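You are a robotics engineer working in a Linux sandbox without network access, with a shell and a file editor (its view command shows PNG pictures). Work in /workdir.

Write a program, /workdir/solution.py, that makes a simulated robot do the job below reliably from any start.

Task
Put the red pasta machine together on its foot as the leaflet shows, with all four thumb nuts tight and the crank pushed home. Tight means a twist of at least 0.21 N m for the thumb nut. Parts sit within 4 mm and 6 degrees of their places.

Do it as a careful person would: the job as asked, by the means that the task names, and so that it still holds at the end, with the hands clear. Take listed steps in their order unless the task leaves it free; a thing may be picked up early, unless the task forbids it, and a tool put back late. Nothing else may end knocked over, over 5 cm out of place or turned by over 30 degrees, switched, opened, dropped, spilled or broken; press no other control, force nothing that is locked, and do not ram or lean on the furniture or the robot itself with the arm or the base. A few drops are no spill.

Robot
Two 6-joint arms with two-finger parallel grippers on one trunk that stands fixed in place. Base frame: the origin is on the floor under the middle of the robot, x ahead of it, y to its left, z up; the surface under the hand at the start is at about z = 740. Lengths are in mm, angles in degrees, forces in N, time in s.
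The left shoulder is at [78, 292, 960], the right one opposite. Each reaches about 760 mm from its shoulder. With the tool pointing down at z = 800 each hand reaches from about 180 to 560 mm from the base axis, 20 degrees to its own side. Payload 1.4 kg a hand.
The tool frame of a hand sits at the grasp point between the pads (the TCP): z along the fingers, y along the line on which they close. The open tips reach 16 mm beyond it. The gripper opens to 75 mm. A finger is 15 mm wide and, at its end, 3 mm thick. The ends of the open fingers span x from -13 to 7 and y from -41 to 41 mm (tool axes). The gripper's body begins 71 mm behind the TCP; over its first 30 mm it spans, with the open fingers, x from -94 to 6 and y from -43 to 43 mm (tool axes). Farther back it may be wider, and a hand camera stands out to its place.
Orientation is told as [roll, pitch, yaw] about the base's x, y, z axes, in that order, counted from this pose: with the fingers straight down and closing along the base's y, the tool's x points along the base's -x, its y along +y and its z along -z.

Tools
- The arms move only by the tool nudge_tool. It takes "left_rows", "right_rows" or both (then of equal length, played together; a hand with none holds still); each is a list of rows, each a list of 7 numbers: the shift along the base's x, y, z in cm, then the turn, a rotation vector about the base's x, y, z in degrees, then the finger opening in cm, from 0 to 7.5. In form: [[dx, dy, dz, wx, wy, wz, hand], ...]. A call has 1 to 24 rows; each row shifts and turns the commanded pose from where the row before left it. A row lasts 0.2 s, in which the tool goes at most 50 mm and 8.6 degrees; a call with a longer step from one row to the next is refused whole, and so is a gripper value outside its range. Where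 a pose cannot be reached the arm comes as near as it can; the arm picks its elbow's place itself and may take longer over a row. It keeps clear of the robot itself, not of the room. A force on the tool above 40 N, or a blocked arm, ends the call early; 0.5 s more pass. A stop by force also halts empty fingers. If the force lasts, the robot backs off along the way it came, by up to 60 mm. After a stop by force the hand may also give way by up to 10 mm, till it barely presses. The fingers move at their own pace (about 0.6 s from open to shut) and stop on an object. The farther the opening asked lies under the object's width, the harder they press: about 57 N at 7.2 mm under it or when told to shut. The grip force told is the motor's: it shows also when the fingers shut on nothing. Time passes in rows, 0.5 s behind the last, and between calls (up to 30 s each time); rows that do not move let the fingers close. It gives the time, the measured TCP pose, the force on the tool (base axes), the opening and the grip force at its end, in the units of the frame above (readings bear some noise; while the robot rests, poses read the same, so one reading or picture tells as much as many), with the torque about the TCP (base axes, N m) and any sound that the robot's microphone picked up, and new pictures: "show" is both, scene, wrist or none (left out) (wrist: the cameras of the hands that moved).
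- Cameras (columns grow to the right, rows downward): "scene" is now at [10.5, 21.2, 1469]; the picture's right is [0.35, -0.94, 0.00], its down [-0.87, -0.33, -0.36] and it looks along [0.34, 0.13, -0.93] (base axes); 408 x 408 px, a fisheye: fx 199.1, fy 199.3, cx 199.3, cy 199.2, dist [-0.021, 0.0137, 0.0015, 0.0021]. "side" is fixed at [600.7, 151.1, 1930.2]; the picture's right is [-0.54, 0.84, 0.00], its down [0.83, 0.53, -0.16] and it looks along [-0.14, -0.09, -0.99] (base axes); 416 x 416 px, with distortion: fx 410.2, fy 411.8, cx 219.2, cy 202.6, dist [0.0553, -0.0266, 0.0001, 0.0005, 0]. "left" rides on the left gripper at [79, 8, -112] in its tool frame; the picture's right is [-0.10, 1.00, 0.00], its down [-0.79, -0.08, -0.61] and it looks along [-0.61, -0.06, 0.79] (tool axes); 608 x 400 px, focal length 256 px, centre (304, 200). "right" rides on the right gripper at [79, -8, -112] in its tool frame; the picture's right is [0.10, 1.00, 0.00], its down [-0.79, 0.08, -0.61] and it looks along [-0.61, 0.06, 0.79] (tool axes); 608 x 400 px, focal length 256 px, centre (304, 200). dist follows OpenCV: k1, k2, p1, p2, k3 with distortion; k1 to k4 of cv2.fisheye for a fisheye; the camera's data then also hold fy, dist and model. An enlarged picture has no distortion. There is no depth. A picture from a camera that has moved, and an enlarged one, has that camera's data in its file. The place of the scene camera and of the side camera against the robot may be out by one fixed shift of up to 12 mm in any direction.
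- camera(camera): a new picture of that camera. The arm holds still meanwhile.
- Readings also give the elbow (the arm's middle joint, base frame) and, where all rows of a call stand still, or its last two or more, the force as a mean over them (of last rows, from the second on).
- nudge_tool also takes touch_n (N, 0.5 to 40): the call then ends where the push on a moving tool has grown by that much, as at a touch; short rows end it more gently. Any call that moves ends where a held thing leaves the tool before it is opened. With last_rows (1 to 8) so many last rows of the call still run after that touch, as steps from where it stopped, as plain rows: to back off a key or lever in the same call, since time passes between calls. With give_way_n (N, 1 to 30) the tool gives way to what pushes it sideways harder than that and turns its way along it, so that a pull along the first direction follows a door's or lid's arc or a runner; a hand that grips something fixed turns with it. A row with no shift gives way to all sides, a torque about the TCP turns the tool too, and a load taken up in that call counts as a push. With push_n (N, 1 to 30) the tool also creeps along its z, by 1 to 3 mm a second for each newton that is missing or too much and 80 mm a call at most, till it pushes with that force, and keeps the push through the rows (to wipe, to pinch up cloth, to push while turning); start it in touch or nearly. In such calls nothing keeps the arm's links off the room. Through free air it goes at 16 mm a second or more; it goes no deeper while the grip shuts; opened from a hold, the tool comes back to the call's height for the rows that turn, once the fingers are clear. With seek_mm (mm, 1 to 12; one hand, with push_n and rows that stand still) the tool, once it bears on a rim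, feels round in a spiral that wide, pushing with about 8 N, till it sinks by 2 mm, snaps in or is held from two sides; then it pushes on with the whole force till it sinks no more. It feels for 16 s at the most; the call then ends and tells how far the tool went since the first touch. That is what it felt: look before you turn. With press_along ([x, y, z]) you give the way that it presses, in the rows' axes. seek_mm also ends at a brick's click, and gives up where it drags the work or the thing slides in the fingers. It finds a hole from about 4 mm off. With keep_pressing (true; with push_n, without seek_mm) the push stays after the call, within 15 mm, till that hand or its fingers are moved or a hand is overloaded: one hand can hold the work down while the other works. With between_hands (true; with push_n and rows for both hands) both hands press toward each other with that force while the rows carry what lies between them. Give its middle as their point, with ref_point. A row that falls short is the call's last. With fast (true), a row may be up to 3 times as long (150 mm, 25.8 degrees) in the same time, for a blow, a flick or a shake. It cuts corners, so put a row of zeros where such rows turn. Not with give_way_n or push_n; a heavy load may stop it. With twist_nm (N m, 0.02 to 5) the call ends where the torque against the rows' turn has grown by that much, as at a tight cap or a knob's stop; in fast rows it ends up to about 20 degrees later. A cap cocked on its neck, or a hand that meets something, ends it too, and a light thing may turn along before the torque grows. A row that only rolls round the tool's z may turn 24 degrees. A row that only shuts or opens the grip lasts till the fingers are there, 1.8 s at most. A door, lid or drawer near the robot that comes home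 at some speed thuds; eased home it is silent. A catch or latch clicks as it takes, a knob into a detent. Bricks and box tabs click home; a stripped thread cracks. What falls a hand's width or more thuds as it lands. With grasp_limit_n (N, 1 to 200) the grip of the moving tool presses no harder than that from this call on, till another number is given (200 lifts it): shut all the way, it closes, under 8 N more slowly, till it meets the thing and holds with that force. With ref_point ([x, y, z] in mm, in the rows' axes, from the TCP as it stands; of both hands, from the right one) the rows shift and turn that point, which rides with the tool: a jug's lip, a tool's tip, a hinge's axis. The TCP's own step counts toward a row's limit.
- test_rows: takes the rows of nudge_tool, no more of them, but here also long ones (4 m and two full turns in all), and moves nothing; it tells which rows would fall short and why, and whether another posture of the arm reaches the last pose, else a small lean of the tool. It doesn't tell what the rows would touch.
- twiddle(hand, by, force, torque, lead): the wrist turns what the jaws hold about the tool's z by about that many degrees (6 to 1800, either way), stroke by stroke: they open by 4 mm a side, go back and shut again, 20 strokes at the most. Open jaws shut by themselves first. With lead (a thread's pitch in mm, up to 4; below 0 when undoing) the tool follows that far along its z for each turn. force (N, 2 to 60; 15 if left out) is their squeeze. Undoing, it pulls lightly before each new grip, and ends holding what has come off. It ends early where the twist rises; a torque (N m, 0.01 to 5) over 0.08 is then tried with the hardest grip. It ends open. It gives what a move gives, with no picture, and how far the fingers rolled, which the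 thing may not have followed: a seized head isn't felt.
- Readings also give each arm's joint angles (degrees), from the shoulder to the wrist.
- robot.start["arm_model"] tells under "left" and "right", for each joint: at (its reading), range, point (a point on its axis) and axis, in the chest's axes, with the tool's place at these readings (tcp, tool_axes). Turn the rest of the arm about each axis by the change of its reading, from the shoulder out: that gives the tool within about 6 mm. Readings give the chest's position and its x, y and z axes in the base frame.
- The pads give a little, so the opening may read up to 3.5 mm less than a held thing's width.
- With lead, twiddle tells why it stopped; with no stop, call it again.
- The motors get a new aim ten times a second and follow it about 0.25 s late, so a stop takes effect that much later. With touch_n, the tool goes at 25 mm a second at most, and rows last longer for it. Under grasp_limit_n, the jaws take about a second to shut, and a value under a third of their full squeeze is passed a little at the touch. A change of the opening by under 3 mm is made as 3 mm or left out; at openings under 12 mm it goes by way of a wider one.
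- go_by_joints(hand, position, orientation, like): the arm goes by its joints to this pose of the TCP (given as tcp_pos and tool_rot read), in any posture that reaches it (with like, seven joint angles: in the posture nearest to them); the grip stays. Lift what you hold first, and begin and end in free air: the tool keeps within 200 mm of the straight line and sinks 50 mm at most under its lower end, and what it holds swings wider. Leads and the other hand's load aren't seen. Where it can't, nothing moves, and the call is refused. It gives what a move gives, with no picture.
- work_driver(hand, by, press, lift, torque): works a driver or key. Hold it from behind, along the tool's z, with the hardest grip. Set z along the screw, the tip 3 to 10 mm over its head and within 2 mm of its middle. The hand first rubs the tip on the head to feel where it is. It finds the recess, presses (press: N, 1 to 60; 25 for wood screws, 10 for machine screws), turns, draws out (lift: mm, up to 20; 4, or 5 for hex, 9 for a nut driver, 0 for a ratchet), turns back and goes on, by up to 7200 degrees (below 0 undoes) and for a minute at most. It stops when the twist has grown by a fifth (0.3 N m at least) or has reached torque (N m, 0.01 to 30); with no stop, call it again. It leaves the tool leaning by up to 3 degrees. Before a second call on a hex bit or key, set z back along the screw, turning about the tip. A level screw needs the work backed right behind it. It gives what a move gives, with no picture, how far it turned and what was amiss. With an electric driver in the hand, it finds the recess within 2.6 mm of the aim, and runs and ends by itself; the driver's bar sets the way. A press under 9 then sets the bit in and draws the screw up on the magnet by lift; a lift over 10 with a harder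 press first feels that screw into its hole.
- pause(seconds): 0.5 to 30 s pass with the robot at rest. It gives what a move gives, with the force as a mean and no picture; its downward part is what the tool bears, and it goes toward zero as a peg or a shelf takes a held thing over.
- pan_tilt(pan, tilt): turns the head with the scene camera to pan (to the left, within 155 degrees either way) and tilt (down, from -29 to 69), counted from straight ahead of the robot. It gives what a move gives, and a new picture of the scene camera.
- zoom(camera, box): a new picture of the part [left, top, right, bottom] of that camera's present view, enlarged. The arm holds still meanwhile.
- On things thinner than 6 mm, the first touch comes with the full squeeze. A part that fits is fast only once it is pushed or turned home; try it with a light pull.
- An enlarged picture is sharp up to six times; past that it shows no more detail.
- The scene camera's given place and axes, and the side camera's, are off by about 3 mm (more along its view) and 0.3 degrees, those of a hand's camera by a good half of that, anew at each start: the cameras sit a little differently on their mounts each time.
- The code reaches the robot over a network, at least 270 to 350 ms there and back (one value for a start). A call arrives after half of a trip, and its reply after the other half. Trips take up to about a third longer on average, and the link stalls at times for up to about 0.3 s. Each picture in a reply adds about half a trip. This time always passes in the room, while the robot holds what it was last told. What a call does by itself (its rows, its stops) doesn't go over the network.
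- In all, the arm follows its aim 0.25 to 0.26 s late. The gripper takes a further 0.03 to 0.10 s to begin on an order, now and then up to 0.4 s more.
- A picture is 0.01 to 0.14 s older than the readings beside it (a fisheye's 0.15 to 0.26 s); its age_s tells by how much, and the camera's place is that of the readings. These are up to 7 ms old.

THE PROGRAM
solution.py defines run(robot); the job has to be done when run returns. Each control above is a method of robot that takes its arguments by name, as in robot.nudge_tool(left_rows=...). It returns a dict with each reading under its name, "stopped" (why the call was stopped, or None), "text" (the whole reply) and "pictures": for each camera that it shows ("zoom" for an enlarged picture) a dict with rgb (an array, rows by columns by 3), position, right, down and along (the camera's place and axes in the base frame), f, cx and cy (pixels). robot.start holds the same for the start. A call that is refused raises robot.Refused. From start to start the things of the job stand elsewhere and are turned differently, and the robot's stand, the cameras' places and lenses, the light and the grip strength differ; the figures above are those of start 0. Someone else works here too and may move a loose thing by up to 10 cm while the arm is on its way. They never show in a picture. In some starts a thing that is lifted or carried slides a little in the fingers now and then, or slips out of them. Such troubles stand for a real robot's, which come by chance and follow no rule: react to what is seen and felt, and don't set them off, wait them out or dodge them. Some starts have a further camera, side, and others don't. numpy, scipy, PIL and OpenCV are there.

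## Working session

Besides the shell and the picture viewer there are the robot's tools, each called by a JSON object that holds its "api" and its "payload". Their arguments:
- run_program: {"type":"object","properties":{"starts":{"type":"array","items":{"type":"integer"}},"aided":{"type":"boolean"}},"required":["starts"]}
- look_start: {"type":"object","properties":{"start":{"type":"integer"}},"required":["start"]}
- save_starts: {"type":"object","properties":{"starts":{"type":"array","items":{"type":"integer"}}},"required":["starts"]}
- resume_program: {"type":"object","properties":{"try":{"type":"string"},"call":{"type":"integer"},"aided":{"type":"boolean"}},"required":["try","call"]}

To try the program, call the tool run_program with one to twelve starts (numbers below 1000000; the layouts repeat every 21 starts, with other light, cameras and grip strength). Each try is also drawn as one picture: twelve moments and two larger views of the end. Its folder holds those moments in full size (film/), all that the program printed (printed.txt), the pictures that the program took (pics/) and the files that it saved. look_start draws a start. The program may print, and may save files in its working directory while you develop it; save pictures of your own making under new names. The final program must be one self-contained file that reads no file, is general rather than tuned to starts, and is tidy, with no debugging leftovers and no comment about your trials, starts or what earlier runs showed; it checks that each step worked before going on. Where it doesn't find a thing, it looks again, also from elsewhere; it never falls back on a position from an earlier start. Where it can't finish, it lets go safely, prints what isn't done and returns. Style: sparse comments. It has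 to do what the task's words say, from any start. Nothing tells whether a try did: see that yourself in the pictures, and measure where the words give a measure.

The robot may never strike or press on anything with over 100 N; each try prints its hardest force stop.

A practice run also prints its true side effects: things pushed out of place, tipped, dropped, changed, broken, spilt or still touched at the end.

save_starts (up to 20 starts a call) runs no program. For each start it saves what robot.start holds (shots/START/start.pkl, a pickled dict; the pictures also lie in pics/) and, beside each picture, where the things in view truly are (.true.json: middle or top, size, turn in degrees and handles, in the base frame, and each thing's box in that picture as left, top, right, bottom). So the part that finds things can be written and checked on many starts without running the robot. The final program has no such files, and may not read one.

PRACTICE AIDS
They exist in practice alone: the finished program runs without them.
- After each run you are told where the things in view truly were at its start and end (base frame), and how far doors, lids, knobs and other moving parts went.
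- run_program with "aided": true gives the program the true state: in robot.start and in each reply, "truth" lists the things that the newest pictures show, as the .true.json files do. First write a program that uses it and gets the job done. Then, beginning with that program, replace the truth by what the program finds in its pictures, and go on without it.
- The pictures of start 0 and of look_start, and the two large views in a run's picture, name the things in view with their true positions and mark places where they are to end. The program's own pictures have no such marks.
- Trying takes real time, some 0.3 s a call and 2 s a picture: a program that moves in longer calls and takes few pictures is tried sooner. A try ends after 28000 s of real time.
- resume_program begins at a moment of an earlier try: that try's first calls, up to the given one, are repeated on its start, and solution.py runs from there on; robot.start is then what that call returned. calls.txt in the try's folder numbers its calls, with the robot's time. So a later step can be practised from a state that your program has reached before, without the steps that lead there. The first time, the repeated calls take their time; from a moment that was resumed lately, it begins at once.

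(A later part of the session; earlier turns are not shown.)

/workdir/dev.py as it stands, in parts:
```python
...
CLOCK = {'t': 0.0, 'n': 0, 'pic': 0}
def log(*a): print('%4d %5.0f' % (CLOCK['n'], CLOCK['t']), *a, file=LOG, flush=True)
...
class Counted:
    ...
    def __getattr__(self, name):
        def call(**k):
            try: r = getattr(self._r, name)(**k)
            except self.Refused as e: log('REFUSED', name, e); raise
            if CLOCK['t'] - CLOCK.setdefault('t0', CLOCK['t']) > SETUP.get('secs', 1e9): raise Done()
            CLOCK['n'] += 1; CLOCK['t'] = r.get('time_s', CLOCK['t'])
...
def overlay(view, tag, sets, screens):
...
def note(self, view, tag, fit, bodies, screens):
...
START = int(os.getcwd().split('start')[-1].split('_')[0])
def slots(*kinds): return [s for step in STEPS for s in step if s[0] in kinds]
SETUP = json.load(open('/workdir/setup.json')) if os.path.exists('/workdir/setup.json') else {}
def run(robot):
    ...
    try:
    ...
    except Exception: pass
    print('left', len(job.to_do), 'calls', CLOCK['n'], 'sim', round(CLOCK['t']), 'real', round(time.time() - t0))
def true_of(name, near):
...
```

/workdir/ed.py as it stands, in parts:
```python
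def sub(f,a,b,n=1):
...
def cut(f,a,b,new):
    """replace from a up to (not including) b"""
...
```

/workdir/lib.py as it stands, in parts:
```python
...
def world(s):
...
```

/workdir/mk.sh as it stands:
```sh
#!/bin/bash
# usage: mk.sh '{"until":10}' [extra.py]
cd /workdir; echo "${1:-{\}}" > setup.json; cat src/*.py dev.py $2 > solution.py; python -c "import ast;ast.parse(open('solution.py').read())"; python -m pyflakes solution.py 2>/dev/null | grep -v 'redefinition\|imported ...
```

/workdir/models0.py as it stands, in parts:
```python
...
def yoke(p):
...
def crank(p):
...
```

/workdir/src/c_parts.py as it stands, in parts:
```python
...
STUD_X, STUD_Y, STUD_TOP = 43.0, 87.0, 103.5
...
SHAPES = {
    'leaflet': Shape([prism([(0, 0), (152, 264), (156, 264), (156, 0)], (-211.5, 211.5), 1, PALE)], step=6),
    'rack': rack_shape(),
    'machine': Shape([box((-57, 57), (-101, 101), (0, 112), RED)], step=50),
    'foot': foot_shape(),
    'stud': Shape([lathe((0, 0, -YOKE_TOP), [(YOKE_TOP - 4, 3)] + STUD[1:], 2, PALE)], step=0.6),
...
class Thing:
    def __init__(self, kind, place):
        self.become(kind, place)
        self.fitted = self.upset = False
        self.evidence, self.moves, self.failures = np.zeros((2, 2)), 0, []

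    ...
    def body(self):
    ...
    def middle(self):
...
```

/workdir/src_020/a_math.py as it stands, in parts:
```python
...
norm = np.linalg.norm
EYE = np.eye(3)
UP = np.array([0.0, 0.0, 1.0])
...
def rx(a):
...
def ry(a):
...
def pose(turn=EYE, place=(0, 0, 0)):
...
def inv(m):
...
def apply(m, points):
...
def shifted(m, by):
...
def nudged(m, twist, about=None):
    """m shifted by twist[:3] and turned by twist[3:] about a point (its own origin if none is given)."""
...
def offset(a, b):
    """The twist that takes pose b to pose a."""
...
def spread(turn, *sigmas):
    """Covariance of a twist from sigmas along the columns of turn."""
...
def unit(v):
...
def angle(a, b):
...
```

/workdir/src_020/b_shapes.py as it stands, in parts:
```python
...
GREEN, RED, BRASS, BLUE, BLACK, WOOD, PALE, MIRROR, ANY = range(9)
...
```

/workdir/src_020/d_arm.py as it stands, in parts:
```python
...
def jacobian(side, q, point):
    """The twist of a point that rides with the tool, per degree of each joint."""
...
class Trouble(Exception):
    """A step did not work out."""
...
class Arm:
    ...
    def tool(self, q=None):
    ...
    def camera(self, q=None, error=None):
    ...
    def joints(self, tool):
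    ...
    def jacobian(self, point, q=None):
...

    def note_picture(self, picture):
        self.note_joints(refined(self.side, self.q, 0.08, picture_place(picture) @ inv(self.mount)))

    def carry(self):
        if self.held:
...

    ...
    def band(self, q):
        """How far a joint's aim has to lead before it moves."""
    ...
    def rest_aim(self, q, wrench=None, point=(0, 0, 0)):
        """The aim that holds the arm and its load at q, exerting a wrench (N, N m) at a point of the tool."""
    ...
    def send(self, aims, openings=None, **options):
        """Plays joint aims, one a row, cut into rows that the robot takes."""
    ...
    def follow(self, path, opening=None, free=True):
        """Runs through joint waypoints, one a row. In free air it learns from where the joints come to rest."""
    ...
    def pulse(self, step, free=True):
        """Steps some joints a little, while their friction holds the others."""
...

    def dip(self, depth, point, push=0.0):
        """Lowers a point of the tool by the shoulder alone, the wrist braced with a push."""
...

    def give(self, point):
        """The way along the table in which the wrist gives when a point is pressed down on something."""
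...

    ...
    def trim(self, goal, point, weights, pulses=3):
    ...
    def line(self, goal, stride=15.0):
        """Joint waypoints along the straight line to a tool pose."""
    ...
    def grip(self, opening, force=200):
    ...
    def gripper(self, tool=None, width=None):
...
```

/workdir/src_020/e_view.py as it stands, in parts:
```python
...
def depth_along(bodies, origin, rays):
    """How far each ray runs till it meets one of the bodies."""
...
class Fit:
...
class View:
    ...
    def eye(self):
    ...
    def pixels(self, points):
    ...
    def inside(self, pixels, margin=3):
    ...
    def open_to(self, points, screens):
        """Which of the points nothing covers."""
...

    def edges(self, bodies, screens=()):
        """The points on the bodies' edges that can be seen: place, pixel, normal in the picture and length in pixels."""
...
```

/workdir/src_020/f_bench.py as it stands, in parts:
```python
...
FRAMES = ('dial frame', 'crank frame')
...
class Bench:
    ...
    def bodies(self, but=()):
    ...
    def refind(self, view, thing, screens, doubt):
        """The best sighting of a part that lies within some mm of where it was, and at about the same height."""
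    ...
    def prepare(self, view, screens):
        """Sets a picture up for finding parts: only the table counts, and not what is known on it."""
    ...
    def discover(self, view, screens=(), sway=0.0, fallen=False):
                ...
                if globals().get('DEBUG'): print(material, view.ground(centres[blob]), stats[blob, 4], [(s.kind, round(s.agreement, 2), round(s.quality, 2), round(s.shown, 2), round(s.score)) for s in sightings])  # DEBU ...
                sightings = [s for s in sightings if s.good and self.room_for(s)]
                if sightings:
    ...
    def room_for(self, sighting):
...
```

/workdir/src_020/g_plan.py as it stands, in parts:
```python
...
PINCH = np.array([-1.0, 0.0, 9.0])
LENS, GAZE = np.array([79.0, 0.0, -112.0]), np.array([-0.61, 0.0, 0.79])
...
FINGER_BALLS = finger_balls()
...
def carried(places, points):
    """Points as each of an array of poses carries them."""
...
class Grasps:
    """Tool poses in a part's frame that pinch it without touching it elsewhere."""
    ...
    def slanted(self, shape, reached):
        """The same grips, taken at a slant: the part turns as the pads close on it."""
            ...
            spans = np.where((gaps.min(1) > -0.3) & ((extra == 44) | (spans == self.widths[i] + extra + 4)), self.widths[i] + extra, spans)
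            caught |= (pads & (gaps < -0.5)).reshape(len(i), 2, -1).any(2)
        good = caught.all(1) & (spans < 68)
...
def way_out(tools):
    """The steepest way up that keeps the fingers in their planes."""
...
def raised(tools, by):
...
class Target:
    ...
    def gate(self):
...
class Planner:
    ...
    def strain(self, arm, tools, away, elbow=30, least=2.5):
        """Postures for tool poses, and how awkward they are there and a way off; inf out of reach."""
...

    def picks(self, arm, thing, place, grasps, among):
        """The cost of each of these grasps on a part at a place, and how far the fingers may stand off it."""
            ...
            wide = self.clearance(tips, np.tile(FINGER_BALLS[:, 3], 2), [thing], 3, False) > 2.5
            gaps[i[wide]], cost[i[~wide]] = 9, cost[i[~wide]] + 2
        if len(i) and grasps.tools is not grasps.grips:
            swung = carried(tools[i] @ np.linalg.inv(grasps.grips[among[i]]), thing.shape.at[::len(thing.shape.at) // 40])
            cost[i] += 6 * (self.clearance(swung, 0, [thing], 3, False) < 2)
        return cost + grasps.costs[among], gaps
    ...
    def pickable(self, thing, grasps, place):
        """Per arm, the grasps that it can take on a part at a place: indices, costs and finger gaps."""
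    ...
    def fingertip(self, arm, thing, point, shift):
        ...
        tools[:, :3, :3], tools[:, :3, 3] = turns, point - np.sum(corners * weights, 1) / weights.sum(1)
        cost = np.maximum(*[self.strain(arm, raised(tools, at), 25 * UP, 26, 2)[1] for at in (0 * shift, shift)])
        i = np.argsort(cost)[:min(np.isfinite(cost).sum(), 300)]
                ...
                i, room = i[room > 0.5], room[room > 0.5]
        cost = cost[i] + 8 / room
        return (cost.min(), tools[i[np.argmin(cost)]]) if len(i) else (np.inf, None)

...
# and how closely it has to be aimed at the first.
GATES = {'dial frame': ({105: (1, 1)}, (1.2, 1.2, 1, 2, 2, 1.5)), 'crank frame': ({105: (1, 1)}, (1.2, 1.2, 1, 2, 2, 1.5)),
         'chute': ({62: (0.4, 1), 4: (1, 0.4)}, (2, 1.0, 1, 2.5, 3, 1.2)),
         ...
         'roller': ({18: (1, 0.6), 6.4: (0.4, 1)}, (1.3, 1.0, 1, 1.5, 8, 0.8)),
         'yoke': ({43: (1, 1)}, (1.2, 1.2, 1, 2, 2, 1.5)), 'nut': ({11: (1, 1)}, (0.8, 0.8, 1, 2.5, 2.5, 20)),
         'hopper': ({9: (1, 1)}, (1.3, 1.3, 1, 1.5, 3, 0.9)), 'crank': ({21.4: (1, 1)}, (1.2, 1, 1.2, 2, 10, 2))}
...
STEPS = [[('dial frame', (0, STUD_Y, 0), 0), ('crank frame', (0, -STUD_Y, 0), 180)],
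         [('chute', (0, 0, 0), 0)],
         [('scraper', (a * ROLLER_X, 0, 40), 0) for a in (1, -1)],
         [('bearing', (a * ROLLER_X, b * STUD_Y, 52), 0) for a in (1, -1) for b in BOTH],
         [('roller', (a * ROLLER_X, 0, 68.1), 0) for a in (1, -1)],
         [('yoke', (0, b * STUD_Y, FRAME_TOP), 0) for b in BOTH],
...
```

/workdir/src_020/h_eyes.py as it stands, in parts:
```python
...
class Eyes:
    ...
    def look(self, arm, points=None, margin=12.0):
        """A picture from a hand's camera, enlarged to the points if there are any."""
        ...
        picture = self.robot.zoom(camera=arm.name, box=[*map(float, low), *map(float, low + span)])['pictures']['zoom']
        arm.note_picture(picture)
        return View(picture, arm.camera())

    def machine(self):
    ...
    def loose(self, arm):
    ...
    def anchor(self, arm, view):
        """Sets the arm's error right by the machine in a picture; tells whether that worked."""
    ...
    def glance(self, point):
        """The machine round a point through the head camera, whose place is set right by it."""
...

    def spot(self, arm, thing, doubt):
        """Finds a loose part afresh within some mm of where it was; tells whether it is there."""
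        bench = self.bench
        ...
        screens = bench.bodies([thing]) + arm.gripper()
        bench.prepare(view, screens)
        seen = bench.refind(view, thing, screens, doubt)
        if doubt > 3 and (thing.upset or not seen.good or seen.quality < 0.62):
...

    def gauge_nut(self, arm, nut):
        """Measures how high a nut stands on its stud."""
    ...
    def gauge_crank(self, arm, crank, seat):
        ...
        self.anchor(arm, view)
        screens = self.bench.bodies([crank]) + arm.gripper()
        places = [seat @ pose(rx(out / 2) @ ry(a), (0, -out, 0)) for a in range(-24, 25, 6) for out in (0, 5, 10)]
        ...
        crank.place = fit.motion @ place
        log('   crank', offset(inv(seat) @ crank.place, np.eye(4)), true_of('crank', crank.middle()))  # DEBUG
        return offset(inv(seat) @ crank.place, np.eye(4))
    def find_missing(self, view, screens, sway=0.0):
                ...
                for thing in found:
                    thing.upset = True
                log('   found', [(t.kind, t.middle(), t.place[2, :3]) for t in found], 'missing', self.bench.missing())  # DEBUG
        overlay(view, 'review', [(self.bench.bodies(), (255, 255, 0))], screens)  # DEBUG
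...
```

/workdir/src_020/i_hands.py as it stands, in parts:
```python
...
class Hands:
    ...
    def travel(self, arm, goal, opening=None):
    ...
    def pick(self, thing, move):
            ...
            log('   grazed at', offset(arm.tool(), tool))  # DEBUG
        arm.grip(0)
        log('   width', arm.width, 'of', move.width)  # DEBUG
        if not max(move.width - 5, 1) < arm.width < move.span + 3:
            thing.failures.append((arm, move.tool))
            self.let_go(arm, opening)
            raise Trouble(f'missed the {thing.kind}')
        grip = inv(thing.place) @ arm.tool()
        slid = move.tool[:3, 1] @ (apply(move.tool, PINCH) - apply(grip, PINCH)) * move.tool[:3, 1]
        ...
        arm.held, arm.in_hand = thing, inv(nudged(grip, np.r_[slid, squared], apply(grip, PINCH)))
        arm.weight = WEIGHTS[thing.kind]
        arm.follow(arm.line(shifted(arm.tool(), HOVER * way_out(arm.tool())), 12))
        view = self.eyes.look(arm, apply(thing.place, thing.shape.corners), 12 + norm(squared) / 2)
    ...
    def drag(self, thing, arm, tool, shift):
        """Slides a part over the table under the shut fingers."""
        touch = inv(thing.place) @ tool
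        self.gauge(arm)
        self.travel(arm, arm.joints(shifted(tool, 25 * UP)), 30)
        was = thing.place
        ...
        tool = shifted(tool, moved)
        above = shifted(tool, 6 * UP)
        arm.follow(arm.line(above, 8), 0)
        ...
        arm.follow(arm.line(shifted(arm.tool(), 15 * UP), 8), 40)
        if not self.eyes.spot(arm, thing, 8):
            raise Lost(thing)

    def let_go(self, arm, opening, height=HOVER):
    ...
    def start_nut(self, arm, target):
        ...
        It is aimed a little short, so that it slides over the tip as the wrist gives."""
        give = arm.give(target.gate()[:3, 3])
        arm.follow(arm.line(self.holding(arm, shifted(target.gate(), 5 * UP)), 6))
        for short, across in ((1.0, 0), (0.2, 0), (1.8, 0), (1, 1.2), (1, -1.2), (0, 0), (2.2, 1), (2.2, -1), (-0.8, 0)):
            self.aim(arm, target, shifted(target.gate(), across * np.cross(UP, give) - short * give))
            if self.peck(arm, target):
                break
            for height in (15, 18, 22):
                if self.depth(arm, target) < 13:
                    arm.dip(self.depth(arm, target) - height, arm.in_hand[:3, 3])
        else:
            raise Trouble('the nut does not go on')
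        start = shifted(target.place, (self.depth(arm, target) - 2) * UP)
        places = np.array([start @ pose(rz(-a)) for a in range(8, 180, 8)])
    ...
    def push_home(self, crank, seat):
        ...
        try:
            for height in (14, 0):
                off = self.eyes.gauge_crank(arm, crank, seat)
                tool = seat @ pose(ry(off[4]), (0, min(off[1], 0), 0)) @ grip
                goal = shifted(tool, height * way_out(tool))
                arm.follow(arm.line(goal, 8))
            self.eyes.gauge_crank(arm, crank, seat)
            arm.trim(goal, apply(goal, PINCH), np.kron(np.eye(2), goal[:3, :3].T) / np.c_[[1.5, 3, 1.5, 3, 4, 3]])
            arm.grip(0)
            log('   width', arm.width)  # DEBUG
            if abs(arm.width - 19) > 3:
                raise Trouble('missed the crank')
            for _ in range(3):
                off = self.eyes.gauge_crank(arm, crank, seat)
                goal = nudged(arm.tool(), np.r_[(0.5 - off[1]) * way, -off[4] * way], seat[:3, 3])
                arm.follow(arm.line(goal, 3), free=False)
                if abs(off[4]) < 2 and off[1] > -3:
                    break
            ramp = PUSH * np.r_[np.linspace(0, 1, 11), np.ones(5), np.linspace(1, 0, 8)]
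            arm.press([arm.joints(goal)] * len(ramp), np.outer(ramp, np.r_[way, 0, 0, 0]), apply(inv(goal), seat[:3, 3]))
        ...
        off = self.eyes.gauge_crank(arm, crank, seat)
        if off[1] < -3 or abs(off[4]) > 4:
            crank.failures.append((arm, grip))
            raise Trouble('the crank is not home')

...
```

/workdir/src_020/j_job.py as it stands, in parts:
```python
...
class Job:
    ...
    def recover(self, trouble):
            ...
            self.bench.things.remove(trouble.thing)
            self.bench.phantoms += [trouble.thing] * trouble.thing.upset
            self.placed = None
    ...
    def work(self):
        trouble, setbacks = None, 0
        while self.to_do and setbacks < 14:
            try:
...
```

View /workdir/v/a.png

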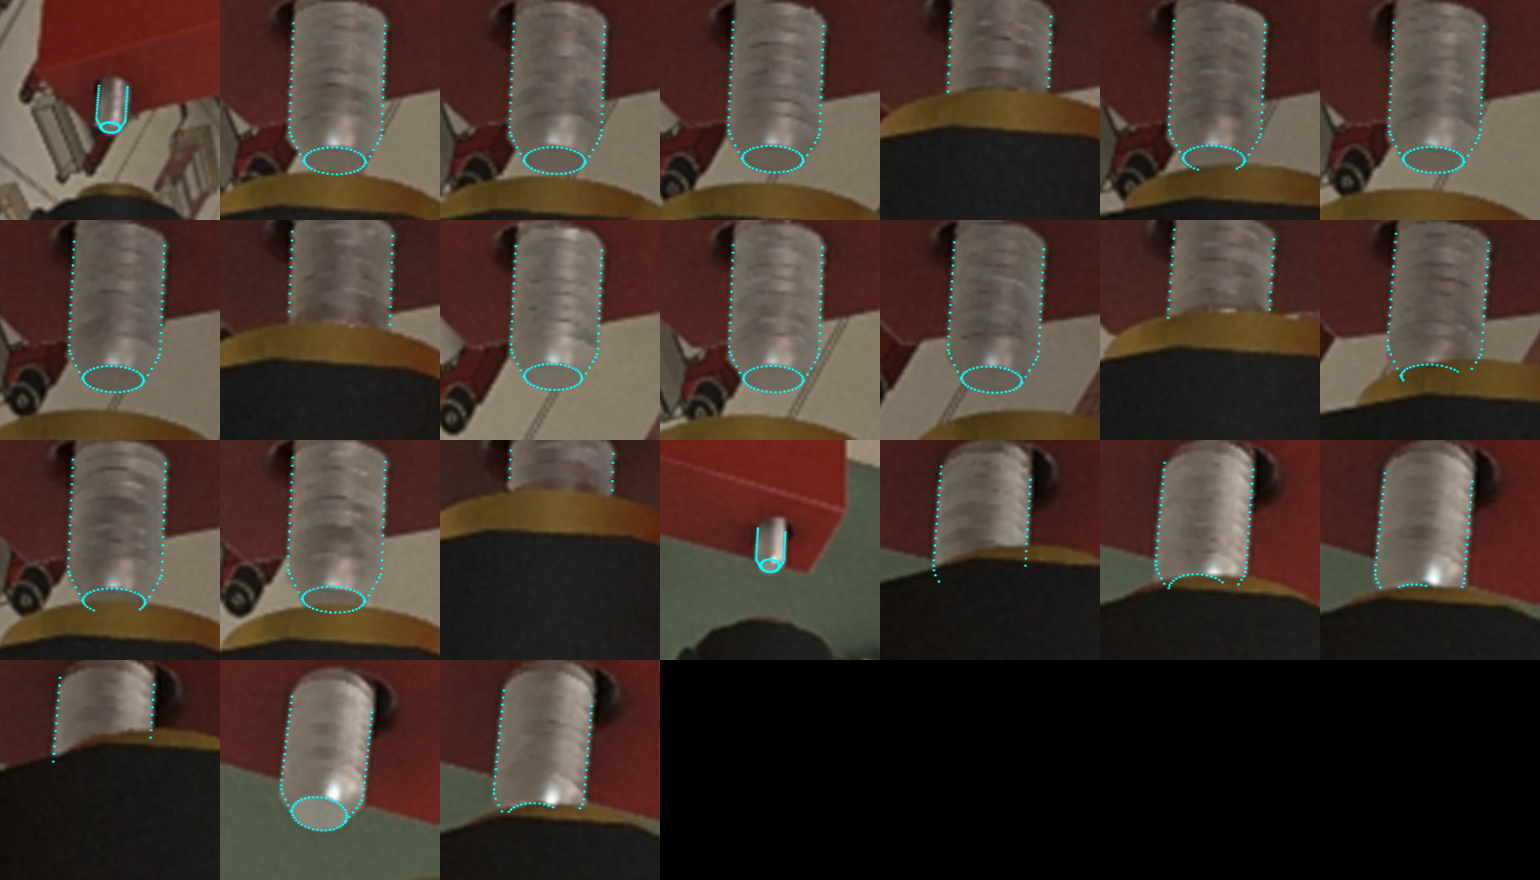

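```bash
cd /workdir && python - <<'E'
from ed import *
# A
cut('d_','    def note_picture','    def carry','')
sub('h_',"        arm.note_picture(picture)\n","")
# B
sub('g_',"'dial frame': ({105: (1, 1)}","'dial frame': ({STUD_TOP: (1, 1)}")
sub('g_',"'crank frame': ({105: (1, 1)}","'crank frame': ({STUD_TOP: (1, 1)}")
sub('g_',"'yoke': ({43: (1, 1)}","'yoke': ({41.5: (1, 1)}")
sub('g_',"'nut': ({11: (1, 1)}","'nut': ({9.5: (1, 1)}")
cut('d_','    def dip(','    def give','''    def sinking(self, depth, point):
        """The step of the shoulder alone that lowers a point of the tool."""
        return (np.arange(6) == 1) * -depth / self.jacobian(apply(self.tool(), point))[2, 1]

    def dip(self, depth, point, push):
        """Makes such a step with the wrist braced by a push."""
        step = self.sinking(depth, point)
        braced = self.rest_aim(self.q + step, np.r_[-push * UP, 0, 0, 0], point)
        lead = np.sign(step) * self.band(self.q) + (step != 0) * self.pulse_leads[1]
        self.send([braced + lead] * 3 + [self.rest_aim(self.q + step)])

''')
cut('i_','        give = arm.give(','        else:\n            raise Trouble(\'the nut does not go on','''        give = arm.give(target.gate()[:3, 3])
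        arm.follow(arm.line(self.holding(arm, shifted(target.gate(), 10 * UP)), 6))
        target.place = self.eyes.gauge_stud(arm, target.place)
        for short, across in ((0.3, 0), (-0.4, 0), (1.1, 0), (0.2, 0), (-1.2, 0), (0.3, 1), (0.3, -1), (2, 0), (-2, 0)):
            self.aim(arm, target, shifted(target.gate(), across * np.cross(UP, give) - short * give))
            if self.peck(arm, target):
                break
            for _ in range(4):
                if self.depth(arm, target) < 12:
                    arm.pulse(arm.sinking(self.depth(arm, target) - 15, arm.in_hand[:3, 3]))
''')
sub('h_','    def gauge_nut(','''    def gauge_stud(self, arm, seat):
        """A nut's seat, set right by the tip of its stud, which has play in the yoke."""
        view = self.look(arm, apply(seat, SHAPES['nut'].corners), 32)
        self.anchor(arm, view)
        fit = view.fit([(SHAPES['stud'], seat)], spread(EYE, 0.8, 0.8, 0.12, 0.01, 0.01, 0.01),
                       self.machine()[1:] + self.loose(arm), reaches=(12, 8, 5, 4))
        self.note(view, 'stud', fit, [(SHAPES['stud'], seat)], self.machine()[1:] + self.loose(arm))  # DEBUG
        return shifted(seat, fit.twist[:3] * (fit.quality > 0.6))

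    def gauge_nut(''')
# D
sub('g_',"caught |= (pads & (gaps < -0.5)).reshape(len(i), 2, -1).any(2)","caught |= (pads & (gaps < -0.5)).reshape(len(i), 2, len(FINGER_BALLS)).any(2)")
E
grep -n "def finger_centres" -A4 src/g_plan.py; python - <<'E'
import sys; sys.path.insert(0,'/workdir')
import os; os.chdir('/workdir')
from lib import *
g=Grasps('scraper')
o=g.slanted(SHAPES['scraper'],lambda t: np.zeros(t.shape[:-2],bool)); print(o.tools.shape)
b,P=world(18); t=[t for t in b.things if t.kind=='scraper'][0]; print(P.pickable(t,o,t.place))
E
```

```text
36:def finger_centres(tools, widths):
37-    sides = [carried(tools, FINGER_BALLS[:, :3] * (1, s, 1)) + (s * widths / 2 * tools[:, :3, 1].T).T[:, None] for s in BOTH]
38-    return np.concatenate(sides, 1)
39-
40-
(0, 4, 4)
{}
```

```bash
cd /workdir && python - <<'E'
from ed import *
# C
sub('g_','    def picks(self','''    def unseen(self, thing, point, tools):
        """For each tool pose, whether something hides a point of a part from the hand's camera."""
        return depth_along(self.bench.bodies([thing]), point, unit(carried(tools, LENS[None])[:, 0] - point)) < 150

    def picks(self''')
sub('g_',"""            gaps[i[wide]], cost[i[~wide]] = 9, cost[i[~wide]] + 2
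""","""            gaps[i[wide]], cost[i[~wide]] = 9, cost[i[~wide]] + 2
            cost[i] += 5 * self.unseen(thing, apply(place, thing.shape.middle), raised(tools[i], 20 * UP))
            cost[i] += ((40 - q[i, 2]).clip(0) / 6) ** 2
""")
sub('g_',"        cost = cost[i] + 8 / room\n","        cost = cost[i] + 8 / room + 5 * self.unseen(thing, point, raised(tools[i], 20 * UP))\n")
sub('h_','''        bench.prepare(view, screens)
        seen = bench.refind(''','''        if not view.shows(thing.body(), screens):
            self.anchor(arm, self.look(arm))
            return trusting
        bench.prepare(view, screens)
        seen = bench.refind(''')
sub('h_','''    def spot(self, arm, thing, doubt):
        """Finds a loose part afresh within some mm of where it was; tells whether it is there."""''','''    def spot(self, arm, thing, doubt, trusting=True):
        """Finds a loose part afresh within some mm of where it was; tells whether it is there.

        A part that is hidden from here can only be taken on trust."""''')
sub('e_','    def edges(self','''    def shows(self, body, screens):
        points = apply(body[1], body[0].at)
        return np.mean(self.inside(self.pixels(points)) & self.open_to(points, screens)) > 0.25

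    def edges(self''')
cut('i_','        self.travel(arm, arm.joints(shifted(tool, 25 * UP)), 30)','        above = shifted(tool, 6 * UP)','''        self.travel(arm, arm.joints(shifted(tool, 38 * UP)), 24)
        was, first = thing.place, tool
        for doubt in (5, 2):
            if doubt == 2:
                arm.follow(arm.line(shifted(tool, 18 * UP), 8))
            if not self.eyes.spot(arm, thing, doubt) and doubt == 5:
                raise Lost(thing)
            moved = apply(thing.place, touch) - apply(first, PINCH)
            if norm(moved) > 25 or angle(thing.place[2, :3], was[2, :3]) > 20:
                raise Trouble(f'the {thing.kind} is not as it seemed')
            tool = shifted(first, thing.middle() - apply(was, thing.shape.middle) if thing.kind == 'nut' else moved)
''')
sub('i_',"        touch = inv(thing.place) @ tool\n","        touch = apply(inv(thing.place) @ tool, PINCH)\n")
sub('i_',"""        if not self.eyes.spot(arm, thing, 8):
            raise Lost(thing)
""","""        if not self.eyes.spot(arm, thing, 8, False):
            self.bench.things.remove(thing)
""")
sub('g_',"self.strain(arm, raised(tools, at), 25 * UP, 26, 2)","self.strain(arm, raised(tools, at), 38 * UP, 26, 2)")
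# F, G
sub('c_',"self.fitted = self.upset = False","self.fitted = self.upset = self.unproven = False")
sub('h_',"                    thing.upset = True\n","                    thing.upset = thing.unproven = True\n")
sub('j_',"[trouble.thing] * trouble.thing.upset","[trouble.thing] * trouble.thing.unproven")
sub('i_',"            raise Trouble(f'missed the {thing.kind}')\n        grip = inv","            raise Lost(thing) if len(thing.failures) > 3 - 2 * thing.unproven else Trouble(f'missed the {thing.kind}')\n        grip = inv")
sub('i_',"        arm.weight = WEIGHTS[thing.kind]\n","        arm.weight, thing.unproven = WEIGHTS[thing.kind], False\n")
sub('f_',"sightings = [s for s in sightings if s.good and self.room_for(s)]","least = (0.55 if material == BLACK else 0.3) * bool(fallen or sway)\n                sightings = [s for s in sightings if s.good and s.shown > least and self.room_for(s)]")
sub('j_',"setbacks < 14","setbacks < 30")
# E
cut('h_',"        screens = self.bench.bodies([crank]) + arm.gripper()","        log('   crank'","""        views, screens = [view, self.glance(crank.middle())], self.bench.bodies([crank]) + arm.gripper()
        starts = [seat @ pose(rx(3) @ ry(a), (0, -out, 0.8)) for a in range(-24, 25, 6) for out in (2.5, 6, 10)]
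        doubt = spread(seat, 2, 2.5, 0.6, 1.5, 4, 1)
        _, fit, place = max((self.weigh(views, crank, start, doubt, screens) for start in starts), key=lambda r: r[0])
        self.note(view, 'crank', Fit(place @ inv(seat), crank.middle(), 0, fit.quality, fit.count), [(crank.shape, seat)], screens)  # DEBUG
        overlay(views[1], 'headcrank', [([(crank.shape, place)], (255, 255, 0))], screens)  # DEBUG
        if fit.quality < 0.5:
            raise Lost(crank)
        crank.place = place
""")
cut('i_',"            for height in (14, 0):\n                off = self.eyes.gauge_crank","            arm.grip(0)\n            log('   width', arm.width)  # DEBUG\n            if abs(arm.width - 19)","""            off = self.eyes.gauge_crank(arm, crank, seat)
            tool = seat @ pose(ry(off[4]), (0, min(off[1], 0), 0)) @ grip
            for height in (14, 0):
                goal = shifted(tool, height * way_out(tool))
                arm.follow(arm.line(goal, 8))
                self.eyes.anchor(arm, self.eyes.look(arm, apply(seat, crank.shape.corners), 40))
                arm.trim(goal, apply(goal, PINCH), np.kron(np.eye(2), goal[:3, :3].T) / np.c_[[1.5, 3, 1.5, 3, 4, 3]], 2)
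""")
cut('i_',"            if abs(arm.width - 19) > 3:","            ramp = PUSH","""            if abs(arm.width - 19) > 3:
                crank.failures.append((arm, grip))
                raise Trouble('missed the crank')
            goal = nudged(arm.tool(), np.r_[(0.5 - off[1]) * way, -off[4] * way], seat[:3, 3])
            for _ in range(2):
                arm.follow(arm.line(goal, 3), free=False)
""")
sub('i_',"        if off[1] < -3 or abs(off[4]) > 4:\n            crank.failures.append((arm, grip))\n","        if off[1] < -3.8 or abs(off[4]) > 3.5:\n")
sub('dev.py',"""            try: r = getattr(self._r, name)(**k)
            except self.Refused as e: log('REFUSED', name, e); raise
""","""            cpu = time.process_time() - CLOCK.get('cpu', time.process_time()); CLOCK['sum'] = CLOCK.get('sum', 0) + cpu
            if cpu > 1.5: log('      cpu %.1f' % cpu)
            try: r = getattr(self._r, name)(**k)
            except self.Refused as e: log('REFUSED', name, e); raise
            finally: CLOCK['cpu'] = time.process_time()
""")
sub('dev.py',"'real', round(time.time() - t0))","'real', round(time.time() - t0), 'cpu', round(CLOCK.get('sum', 0)))")
E
sed -n '/def push_home/,/^class Lost/p' src/i_hands.py; cat t_fetch.py
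```

```text
    def push_home(self, crank, seat):
        """Takes the crank by its hub, turns it to hang straight down and presses it in."""
        way, crank.place = seat[:3, 1], seat
        arm, grip = self.planner.pushing_grip(crank, seat)
        log('== push', arm.name, (seat @ grip)[:3, 2], arm.joints(seat @ grip))  # DEBUG
        self.gauge(arm)
        tool = shifted(seat @ grip, -8 * way)
        self.travel(arm, arm.joints(shifted(tool, 35 * way_out(tool))), 42)
        try:
            off = self.eyes.gauge_crank(arm, crank, seat)
            tool = seat @ pose(ry(off[4]), (0, min(off[1], 0), 0)) @ grip
            for height in (14, 0):
                goal = shifted(tool, height * way_out(tool))
                arm.follow(arm.line(goal, 8))
                self.eyes.anchor(arm, self.eyes.look(arm, apply(seat, crank.shape.corners), 40))
                arm.trim(goal, apply(goal, PINCH), np.kron(np.eye(2), goal[:3, :3].T) / np.c_[[1.5, 3, 1.5, 3, 4, 3]], 2)
            arm.grip(0)
            log('   width', arm.width)  # DEBUG
            if abs(arm.width - 19) > 3:
                crank.failures.append((arm, grip))
                raise Trouble('missed the crank')
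            goal = nudged(arm.tool(), np.r_[(0.5 - off[1]) * way, -off[4] * way], seat[:3, 3])
            for _ in range(2):
                arm.follow(arm.line(goal, 3), free=False)
            ramp = PUSH * np.r_[np.linspace(0, 1, 11), np.ones(5), np.linspace(1, 0, 8)]
            arm.press([arm.joints(goal)] * len(ramp), np.outer(ramp, np.r_[way, 0, 0, 0]), apply(inv(goal), seat[:3, 3]))
            log('   pushed', offset(arm.tool(), goal), arm.force)  # DEBUG
            self.crank_tests(arm, crank, seat)  # DEBUG
        finally:
            self.let_go(arm, 42, 35)
        off = self.eyes.gauge_crank(arm, crank, seat)
        if off[1] < -3.8 or abs(off[4]) > 3.5:
            raise Trouble('the crank is not home')


class Lost(Trouble):
from lib import *
def pc(P,t): return min([v[1][0] for v in P.pickable(t,P.grasps(t.kind),t.place).values()],default=np.inf)
def log(*a): pass
for s in [int(a) for a in sys.argv[1:]] or range(21):
    b,P=world(s);out=[];job=Job.__new__(Job);job.bench,job.planner,job.arms=b,P,P.arms;job.to_do=[x for st in STEPS for x in st];t0=time.time();n=[0]
    class H:
        def drag(s,t,arm,tool,shift): out.append('drag %s(%d,%d) %s lean %d by %d,%d'%(t.kind,*t.middle()[:2],arm.name[0],lean(tool),*shift[:2]));t.place=shifted(t.place,shift);n[0]+=1
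    def carry(t,m,g):
        sl=rotvec(inv(m.grip)@m.tool);n[0]+=1
        if m.cost>21 or norm(sl)>1 or m.rough: out.append('%s%s(%d,%d) %s c%d %d>%d%s'%('' if m.target.final else '~',t.kind,*t.middle()[:2],m.arm.name[0],m.cost,lean(t.place@m.tool),lean(m.target.place@m.grip),' SLANT %d,%d'%(sl[0],sl[2]) if norm(sl)>1 else ''))
        t.place=m.target.place;t.moves+=1
        if m.target.final: t.place=m.target.seat;t.fitted=True;job.to_do.pop(0)
    job.hands,job.carry=H(),carry
    try:
        while job.clear_back(): pass
        while job.to_do and n[0]<60: job.mount(job.to_do[0][0],job.seat(job.to_do[0]))
    except Trouble as e: out.append('!!! %s'%e)
    print('L%d moves %d %.0fs:'%(s,n[0],time.time()-t0),'; '.join(out),flush=True)
```

```bash
cd /workdir && cat > x1.py <<'E'
def crank_tests(self, arm, crank, seat):
    t0 = arm.tool(); q = arm.q; way = seat[:3, 1]; at = apply(inv(t0), seat[:3, 3]); f = 0
    def to(g, hold=3):
        nonlocal f
        arm.send([arm.rest_aim(q, np.r_[x * way, 0, 0, 0], at) for x in [*np.linspace(f, g, int(abs(g - f) / 3) + 2)] + [g] * hold]); f = g
        log('   push test', g, offset(arm.tool(), t0), arm.force)
    for g in (15, 28, 34, 0, -3, -5.5, 0, 20, 0): to(g)
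    self.eyes.gauge_crank(arm, crank, seat)
Hands.crank_tests = crank_tests
def short_job(job):
    L = START % 21; nuts = slots('nut')
    order = slots(*FRAMES) + {0: slots('crank') + slots('yoke')[:1] + nuts[1:2], 16: slots('crank'), 3: []}.get(L, [])
    job.to_do = order + [s for st in STEPS for s in st if s not in order]; SETUP['until'] = 19 - len(order)
    job.work()
def mixed(job):
    if START % 21 in SETUP['short']: SETUP['secs'] = SETUP['short_secs']; short_job(job)
    else: job.work()
E
export OMP_NUM_THREADS=1 OPENBLAS_NUM_THREADS=1; (python t_fetch.py 0 3 5 7 8 9 10 > s1.txt 2>&1 &) ; python t_fetch.py 16 17 18 2 6 12 19 > s2.txt 2>&1; sleep 20; cat s1.txt s2.txt
```

```text
== drag nut left [637.63  73.   748.5 ] [ 15 -45   0] cost 48.6
== drag nut right [652.63  28.   748.5 ] [-30 -75   0] cost 31.7
L0 moves 26 30s: drag nut(637,73) l lean 38 by 15,-45; drag nut(652,28) r lean 47 by -30,-75
== drag nut right [ 733.1  -496.52  748.49] [-120   60    0] cost 16.4
L3 moves 26 16s: ~bearing(715,469) l c17 36>18 SLANT 29,19; drag nut(733,-496) r lean 51 by -120,60
== drag nut right [ 749.56 -383.32  748.5 ] [-120    0    0] cost 15.5
L5 moves 24 11s: ~scraper(742,-165) r c25 36>18 SLANT -29,20; ~dial frame(717,-43) r c22 49>36 SLANT -29,20; drag nut(749,-383) r lean 48 by -120,0
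== drag nut right [747.23 -37.27 748.5 ] [-30 -30   0] cost 29.1
== drag nut right [717.23 -67.27 748.5 ] [-120  -90    0] cost 18.7
L7 moves 28 24s: drag nut(747,-37) r lean 62 by -30,-30; drag nut(717,-67) r lean 54 by -120,-90; ~scraper(649,-383) r c14 17>9 SLANT 14,0
== drag nut right [625.22  12.72 748.5 ] [ 15 -15   0] cost 47.2
== drag nut left [640.22  -2.28 748.5 ] [ 30 -30   0] cost 33.9
== drag chute left [406.24  25.5  757.86] [-30 -30   0] cost 12.5
L8 moves 28 34s: drag nut(625,12) r lean 40 by 15,-15; drag nut(640,-2) l lean 45 by 30,-30; ~nut(670,-32) r c24 45>45; drag chute(406,25) l lean 0 by -30,-30; ~scraper(469,-264) r c13 4>0
== drag nut right [ 774.33 -364.32  748.5 ] [-120    0    0] cost 21.8
== drag nut right [ 756.68 -451.85  748.49] [-120    0    0] cost 21.5
L9 moves 24 12s: ~scraper(643,-154) r c20 19>9 SLANT -14,19; drag nut(774,-364) r lean 57 by -120,0; drag nut(756,-451) r lean 54 by -120,0
== drag chute right [ 674.39 -144.91  757.76] [  45 -120    0] cost 47.5
== drag chute right [ 719.39 -264.91  757.76] [-90 -30   0] cost 17.8
L10 moves 28 24s: drag chute(674,-144) r lean 40 by 45,-120; drag chute(719,-264) r lean 38 by -90,-30
== drag nut right [619.4  -41.61 748.5 ] [  0 -60   0] cost 20.1
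L16 moves 26 26s: drag nut(619,-41) r lean 44 by 0,-60; ~dial frame(664,43) l c16 41>36 SLANT 14,-19; ~crank frame(753,-101) r c23 48>18 SLANT 41,20; ~chute(399,97) l c15 9>9; ~yoke(536,558) l c10 18>9 SLANT -14,0
L17 moves 25 16s: ~scraper(692,-70) r c23 47>45 SLANT -29,-20; ~dial frame(721,5) r c23 45>45 SLANT 0,40
== drag scraper right [732.36   1.18 747.49] [-30   0   0] cost 67.4
== drag nut right [ 730.72 -496.65  748.49] [-120   60    0] cost 16.2
L18 moves 25 17s: drag scraper(732,1) r lean 66 by -30,0; ~scraper(702,1) r c40 43>9 SLANT -42,0; drag nut(730,-496) r lean 51 by -120,60
== drag nut right [ 775.91 -307.61  748.5 ] [-120    0    0] cost 21.5
L2 moves 28 30s: ~crank frame(686,-537) r c36 45>45; ~scraper(485,-206) r c14 45>45; ~yoke(397,431) l c10 15>0 SLANT -14,0; drag nut(775,-307) r lean 57 by -120,0; ~crank(518,-571) r c13 9>9
L6 moves 25 28s: ~scraper(693,-169) r c18 29>0 SLANT -29,0; ~yoke(491,490) l c10 15>0 SLANT -14,0
== drag nut left [714.59  18.08 748.5 ] [-30 -45   0] cost 33.7
== drag nut right [684.59 -26.92 748.5 ] [-90 -90   0] cost 17.5
L12 moves 27 18s: drag nut(714,18) l lean 51 by -30,-45; drag nut(684,-26) r lean 57 by -90,-90; ~dial frame(512,172) l c18 45>45
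== drag nut right [ 774.3 -346.7  748.5] [-120    0    0] cost 21.6
L19 moves 25 20s: ~crank frame(572,-419) r c15 45>45; drag nut(774,-346) r lean 57 by -120,0
```

```bash
cd /workdir && ./mk.sh '{"secs":3500,"troubles":12,"call_fn":"mixed","short":[0,16],"short_secs":1100}' x1.py; cp -r src src_021
```

```text
(no output)
```

{"api": "run_program", "payload": {"starts": [41,30,28,37,21], "aided": true}}

```text
start 41: the program ran to its end; ended at 3347 s after 1751 calls; force stops 2, the hardest at 40 N; side effects: pm nut3 is still touched; picture: runs/021_start41/film.png
truly, at the start (base frame, mm): dial side frame middle [562.0, 214.0, 771.0], turned -82.0 degrees; crank side frame middle [625.0, 14.0, 771.0], turned 7.0 degrees; dough chute middle [363.0, 23.0, 758.0], turned -101.0 degrees; scraper middle [435.0, -200.0, 755.0], turned -90.0 degrees; steel roller middle [335.0, -200.0, 760.0], turned -90.0 degrees; yoke middle [511.0, 520.0, 760.0], turned -19.0 degrees; scraper middle [645.0, -82.0, 747.0], turned -168.0 degrees; steel roller middle [388.0, -200.0, 760.0], turned -90.0 degrees; yoke middle [323.0, 241.0, 760.0], turned -171.0 degrees; brass bearing middle [476.0, 401.0, 755.0], turned -71.0 degrees; brass bearing middle [602.0, 370.0, 755.0], turned 43.0 degrees; brass bearing middle [585.0, 442.0, 755.0], turned 105.0 degrees; brass bearing middle [350.0, 371.0, 755.0], turned -89.0 degrees; hopper middle [520.0, 308.0, 758.0], turned -178.0 degrees; crank middle [440.0, -401.0, 750.0], turned -91.0 degrees; thumb nut middle [531.0, -439.0, 748.0], turned -143.0 degrees
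truly, at the end (base frame, mm): dial side frame middle [514.0, 143.0, 819.0], turned -90.0 degrees; crank side frame middle [516.0, -43.0, 819.0], turned -90.0 degrees; dough chute middle [515.0, 50.0, 806.0], turned -90.0 degrees; scraper middle [529.0, 50.0, 835.0], turned -89.0 degrees; steel roller middle [502.0, 52.0, 856.0], turned -90.0 degrees; yoke middle [515.0, -38.0, 870.0], turned -90.0 degrees; scraper middle [502.0, 50.0, 835.0], turned -89.0 degrees; steel roller middle [528.0, 51.0, 856.0], turned -90.0 degrees; yoke middle [516.0, 137.0, 870.0], turned -89.0 degrees; brass bearing middle [527.0, 138.0, 855.0], turned -90.0 degrees; brass bearing middle [501.0, 138.0, 855.0], turned 90.0 degrees; brass bearing middle [502.0, -37.0, 855.0], turned 90.0 degrees; brass bearing middle [529.0, -36.0, 855.0], turned -90.0 degrees; hopper middle [520.0, 308.0, 758.0], turned -178.0 degrees; crank middle [440.0, -401.0, 750.0], turned -91.0 degrees; thumb nut middle [472.0, -37.0, 890.0], turned -7.0 degrees
<run_path>.Trouble: the nut does not go on
left 4 calls 1751 sim 3347 real 7197 cpu 264

start 30: the program ran to its end; ended at 2211 s after 1033 calls; force stops 0; side effects: none; picture: runs/021_start30/film.png
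truly, at the start (base frame, mm): dial side frame middle [530.0, 46.0, 771.0], turned 104.0 degrees; crank side frame middle [546.0, -459.0, 771.0], turned -177.0 degrees; dough chute middle [353.0, -87.0, 758.0], turned 1.0 degrees; scraper middle [642.0, -153.0, 747.0], turned -74.0 degrees; steel roller middle [330.0, -455.0, 757.0], turned 82.0 degrees; yoke middle [549.0, 147.0, 760.0], turned -96.0 degrees; scraper middle [470.0, -311.0, 755.0], turned -91.0 degrees; steel roller middle [386.0, -309.0, 760.0], turned -91.0 degrees; yoke middle [317.0, 104.0, 760.0], turned -30.0 degrees; brass bearing middle [547.0, 267.0, 755.0], turned -93.0 degrees; brass bearing middle [524.0, 233.0, 755.0], turned -177.0 degrees; brass bearing middle [317.0, 11.0, 755.0], turned -55.0 degrees; brass bearing middle [577.0, 366.0, 755.0], turned 141.0 degrees; hopper middle [447.0, 217.0, 758.0], turned -91.0 degrees; crank middle [462.0, -508.0, 750.0], turned -79.0 degrees; thumb nut middle [538.0, -254.0, 748.0], turned -47.0 degrees
truly, at the end (base frame, mm): dial side frame middle [516.0, -7.0, 819.0], turned -90.0 degrees; crank side frame middle [514.0, -194.0, 819.0], turned -90.0 degrees; dough chute middle [515.0, -100.0, 806.0], turned -90.0 degrees; scraper middle [529.0, -100.0, 835.0], turned 89.0 degrees; steel roller middle [528.0, -102.0, 856.0], turned -90.0 degrees; yoke middle [514.0, -13.0, 870.0], turned -90.0 degrees; scraper middle [502.0, -99.0, 835.0], turned -91.0 degrees; steel roller middle [501.0, -98.0, 856.0], turned 90.0 degrees; yoke middle [514.0, -188.0, 870.0], turned -90.0 degrees; brass bearing middle [529.0, -12.0, 855.0], turned -90.0 degrees; brass bearing middle [528.0, -188.0, 855.0], turned -90.0 degrees; brass bearing middle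 [502.0, -12.0, 855.0], turned 90.0 degrees; brass bearing middle [501.0, -188.0, 855.0], turned -90.0 degrees; hopper middle [447.0, 217.0, 758.0], turned -91.0 degrees; crank middle [462.0, -508.0, 750.0], turned -79.0 degrees; thumb nut middle [558.0, -13.0, 890.0], turned -83.0 degrees
<run_path>.Trouble: out of reach
left 5 calls 1033 sim 2210 real 3737 cpu 135

start 28: the program ran to its end; ended at 3066 s after 1627 calls; force stops 1, the hardest at 40 N; side effects: pm nut2 is still touched; picture: runs/021_start28/film.png
truly, at the start (base frame, mm): dial side frame middle [407.0, 163.0, 771.0], turned -104.0 degrees; crank side frame middle [683.0, -232.0, 771.0], turned 70.0 degrees; dough chute middle [352.0, -56.0, 758.0], turned -8.0 degrees; scraper middle [644.0, -127.0, 747.0], turned 178.0 degrees; steel roller middle [319.0, -261.0, 760.0], turned -91.0 degrees; yoke middle [495.0, 499.0, 760.0], turned -47.0 degrees; scraper middle [643.0, -389.0, 747.0], turned -90.0 degrees; steel roller middle [468.0, -277.0, 760.0], turned -16.0 degrees; yoke middle [538.0, 168.0, 760.0], turned 62.0 degrees; brass bearing middle [513.0, 267.0, 755.0], turned -53.0 degrees; brass bearing middle [568.0, 414.0, 755.0], turned 145.0 degrees; brass bearing middle [472.0, 286.0, 755.0], turned 0.0 degrees; brass bearing middle [560.0, 355.0, 755.0], turned -134.0 degrees; hopper middle [376.0, 323.0, 758.0], turned -88.0 degrees; crank middle [407.0, -445.0, 750.0], turned -88.0 degrees; thumb nut middle [743.0, -43.0, 748.0], turned 61.0 degrees
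truly, at the end (base frame, mm): dial side frame middle [514.0, 93.0, 819.0], turned -90.0 degrees; crank side frame middle [514.0, -93.0, 819.0], turned -90.0 degrees; dough chute middle [514.0, 0.0, 806.0], turned -90.0 degrees; scraper middle [528.0, 0.0, 835.0], turned -90.0 degrees; steel roller middle [500.0, 2.0, 856.0], turned -90.0 degrees; yoke middle [515.0, 87.0, 870.0], turned -90.0 degrees; scraper middle [501.0, 0.0, 835.0], turned -90.0 degrees; steel roller middle [527.0, 0.0, 856.0], turned 90.0 degrees; yoke middle [514.0, -88.0, 870.0], turned -90.0 degrees; brass bearing middle [527.0, -86.0, 855.0], turned -90.0 degrees; brass bearing middle [527.0, 88.0, 855.0], turned 90.0 degrees; brass bearing middle [500.0, -87.0, 855.0], turned 90.0 degrees; brass bearing middle [500.0, 87.0, 855.0], turned -90.0 degrees; hopper middle [376.0, 323.0, 758.0], turned -88.0 degrees; crank middle [407.0, -445.0, 750.0], turned -88.0 degrees; thumb nut middle [741.0, -59.0, 753.0], turned -15.0 degrees
<run_path>.Trouble: the nut does not go on
left 5 calls 1627 sim 3065 real 5683 cpu 167

start 37: the program ran to its end; ended at 476 s after 228 calls; force stops 0; side effects: none; picture: runs/021_start37/film.png
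truly, at the start (base frame, mm): dial side frame middle [661.0, 52.0, 771.0], turned -58.0 degrees; crank side frame middle [750.0, -93.0, 771.0], turned 47.0 degrees; dough chute middle [396.0, 105.0, 758.0], turned -87.0 degrees; scraper middle [326.0, 113.0, 747.0], turned -75.0 degrees; steel roller middle [354.0, -170.0, 760.0], turned -87.0 degrees; yoke middle [568.0, 262.0, 760.0], turned -3.0 degrees; scraper middle [560.0, -378.0, 747.0], turned 40.0 degrees; steel roller middle [407.0, -168.0, 760.0], turned -87.0 degrees; yoke middle [532.0, 566.0, 760.0], turned -110.0 degrees; brass bearing middle [554.0, 374.0, 755.0], turned -82.0 degrees; brass bearing middle [534.0, 425.0, 755.0], turned 178.0 degrees; brass bearing middle [469.0, 445.0, 755.0], turned -164.0 degrees; brass bearing middle [430.0, 530.0, 755.0], turned 94.0 degrees; hopper middle [421.0, 285.0, 758.0], turned -17.0 degrees; crank middle [410.0, -392.0, 750.0], turned -79.0 degrees; thumb nut middle [616.0, -33.0, 748.0], turned 50.0 degrees
truly, at the end (base frame, mm): dial side frame middle [516.0, 143.0, 819.0], turned -90.0 degrees; crank side frame middle [515.0, -42.0, 819.0], turned -90.0 degrees; dough chute middle [396.0, 105.0, 758.0], turned -87.0 degrees; scraper middle [326.0, 113.0, 747.0], turned -75.0 degrees; steel roller middle [354.0, -170.0, 760.0], turned -87.0 degrees; yoke middle [568.0, 262.0, 760.0], turned -3.0 degrees; scraper middle [560.0, -378.0, 747.0], turned 40.0 degrees; steel roller middle [407.0, -168.0, 760.0], turned -87.0 degrees; yoke middle [532.0, 566.0, 760.0], turned -110.0 degrees; brass bearing middle [554.0, 374.0, 755.0], turned -82.0 degrees; brass bearing middle [534.0, 425.0, 755.0], turned 178.0 degrees; brass bearing middle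 [469.0, 445.0, 755.0], turned -164.0 degrees; brass bearing middle [430.0, 530.0, 755.0], turned 94.0 degrees; hopper middle [421.0, 285.0, 758.0], turned -17.0 degrees; crank middle [516.0, -80.0, 788.0], turned -90.0 degrees; thumb nut middle [315.0, -371.0, 753.0], turned 179.0 degrees
left 16 calls 228 sim 475 real 792 cpu 43

start 21: the program ran to its end; ended at 892 s after 510 calls; force stops 0; side effects: none; picture: runs/021_start21/film.png
truly, at the start (base frame, mm): dial side frame middle [530.0, 374.0, 771.0], turned 106.0 degrees; crank side frame middle [599.0, -124.0, 771.0], turned -90.0 degrees; dough chute middle [318.0, 35.0, 758.0], turned 91.0 degrees; scraper middle [477.0, -108.0, 755.0], turned 89.0 degrees; steel roller middle [350.0, -161.0, 760.0], turned -91.0 degrees; yoke middle [501.0, 477.0, 760.0], turned 2.0 degrees; scraper middle [628.0, -379.0, 747.0], turned -163.0 degrees; steel roller middle [403.0, -162.0, 760.0], turned -91.0 degrees; yoke middle [295.0, 255.0, 760.0], turned -1.0 degrees; brass bearing middle [573.0, 527.0, 755.0], turned -40.0 degrees; brass bearing middle [434.0, 491.0, 755.0], turned -103.0 degrees; brass bearing middle [325.0, 382.0, 755.0], turned 50.0 degrees; brass bearing middle [508.0, 282.0, 755.0], turned -43.0 degrees; hopper middle [387.0, 239.0, 758.0], turned -110.0 degrees; crank middle [406.0, -336.0, 750.0], turned -108.0 degrees; thumb nut middle [632.0, 75.0, 748.0], turned -105.0 degrees
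truly, at the end (base frame, mm): dial side frame middle [515.0, 193.0, 819.0], turned -90.0 degrees; crank side frame middle [514.0, 8.0, 819.0], turned -90.0 degrees; dough chute middle [318.0, 35.0, 758.0], turned 91.0 degrees; scraper middle [477.0, -108.0, 755.0], turned 89.0 degrees; steel roller middle [350.0, -161.0, 760.0], turned -91.0 degrees; yoke middle [501.0, 477.0, 760.0], turned 2.0 degrees; scraper middle [628.0, -379.0, 747.0], turned -163.0 degrees; steel roller middle [403.0, -162.0, 760.0], turned -91.0 degrees; yoke middle [295.0, 255.0, 760.0], turned -1.0 degrees; brass bearing middle [573.0, 527.0, 755.0], turned -40.0 degrees; brass bearing middle [434.0, 491.0, 755.0], turned -103.0 degrees; brass bearing middle [325.0, 382.0, 755.0], turned 50.0 degrees; brass bearing middle [508.0, 282.0, 755.0], turned -43.0 degrees; hopper middle [387.0, 239.0, 758.0], turned -110.0 degrees; crank middle [358.0, -400.0, 750.0], turned 116.0 degrees; thumb nut middle [686.0, -71.0, 748.0], turned -69.0 degrees
<run_path>.Lost: the crank is gone
left 17 calls 510 sim 892 real 1485 cpu 87
```

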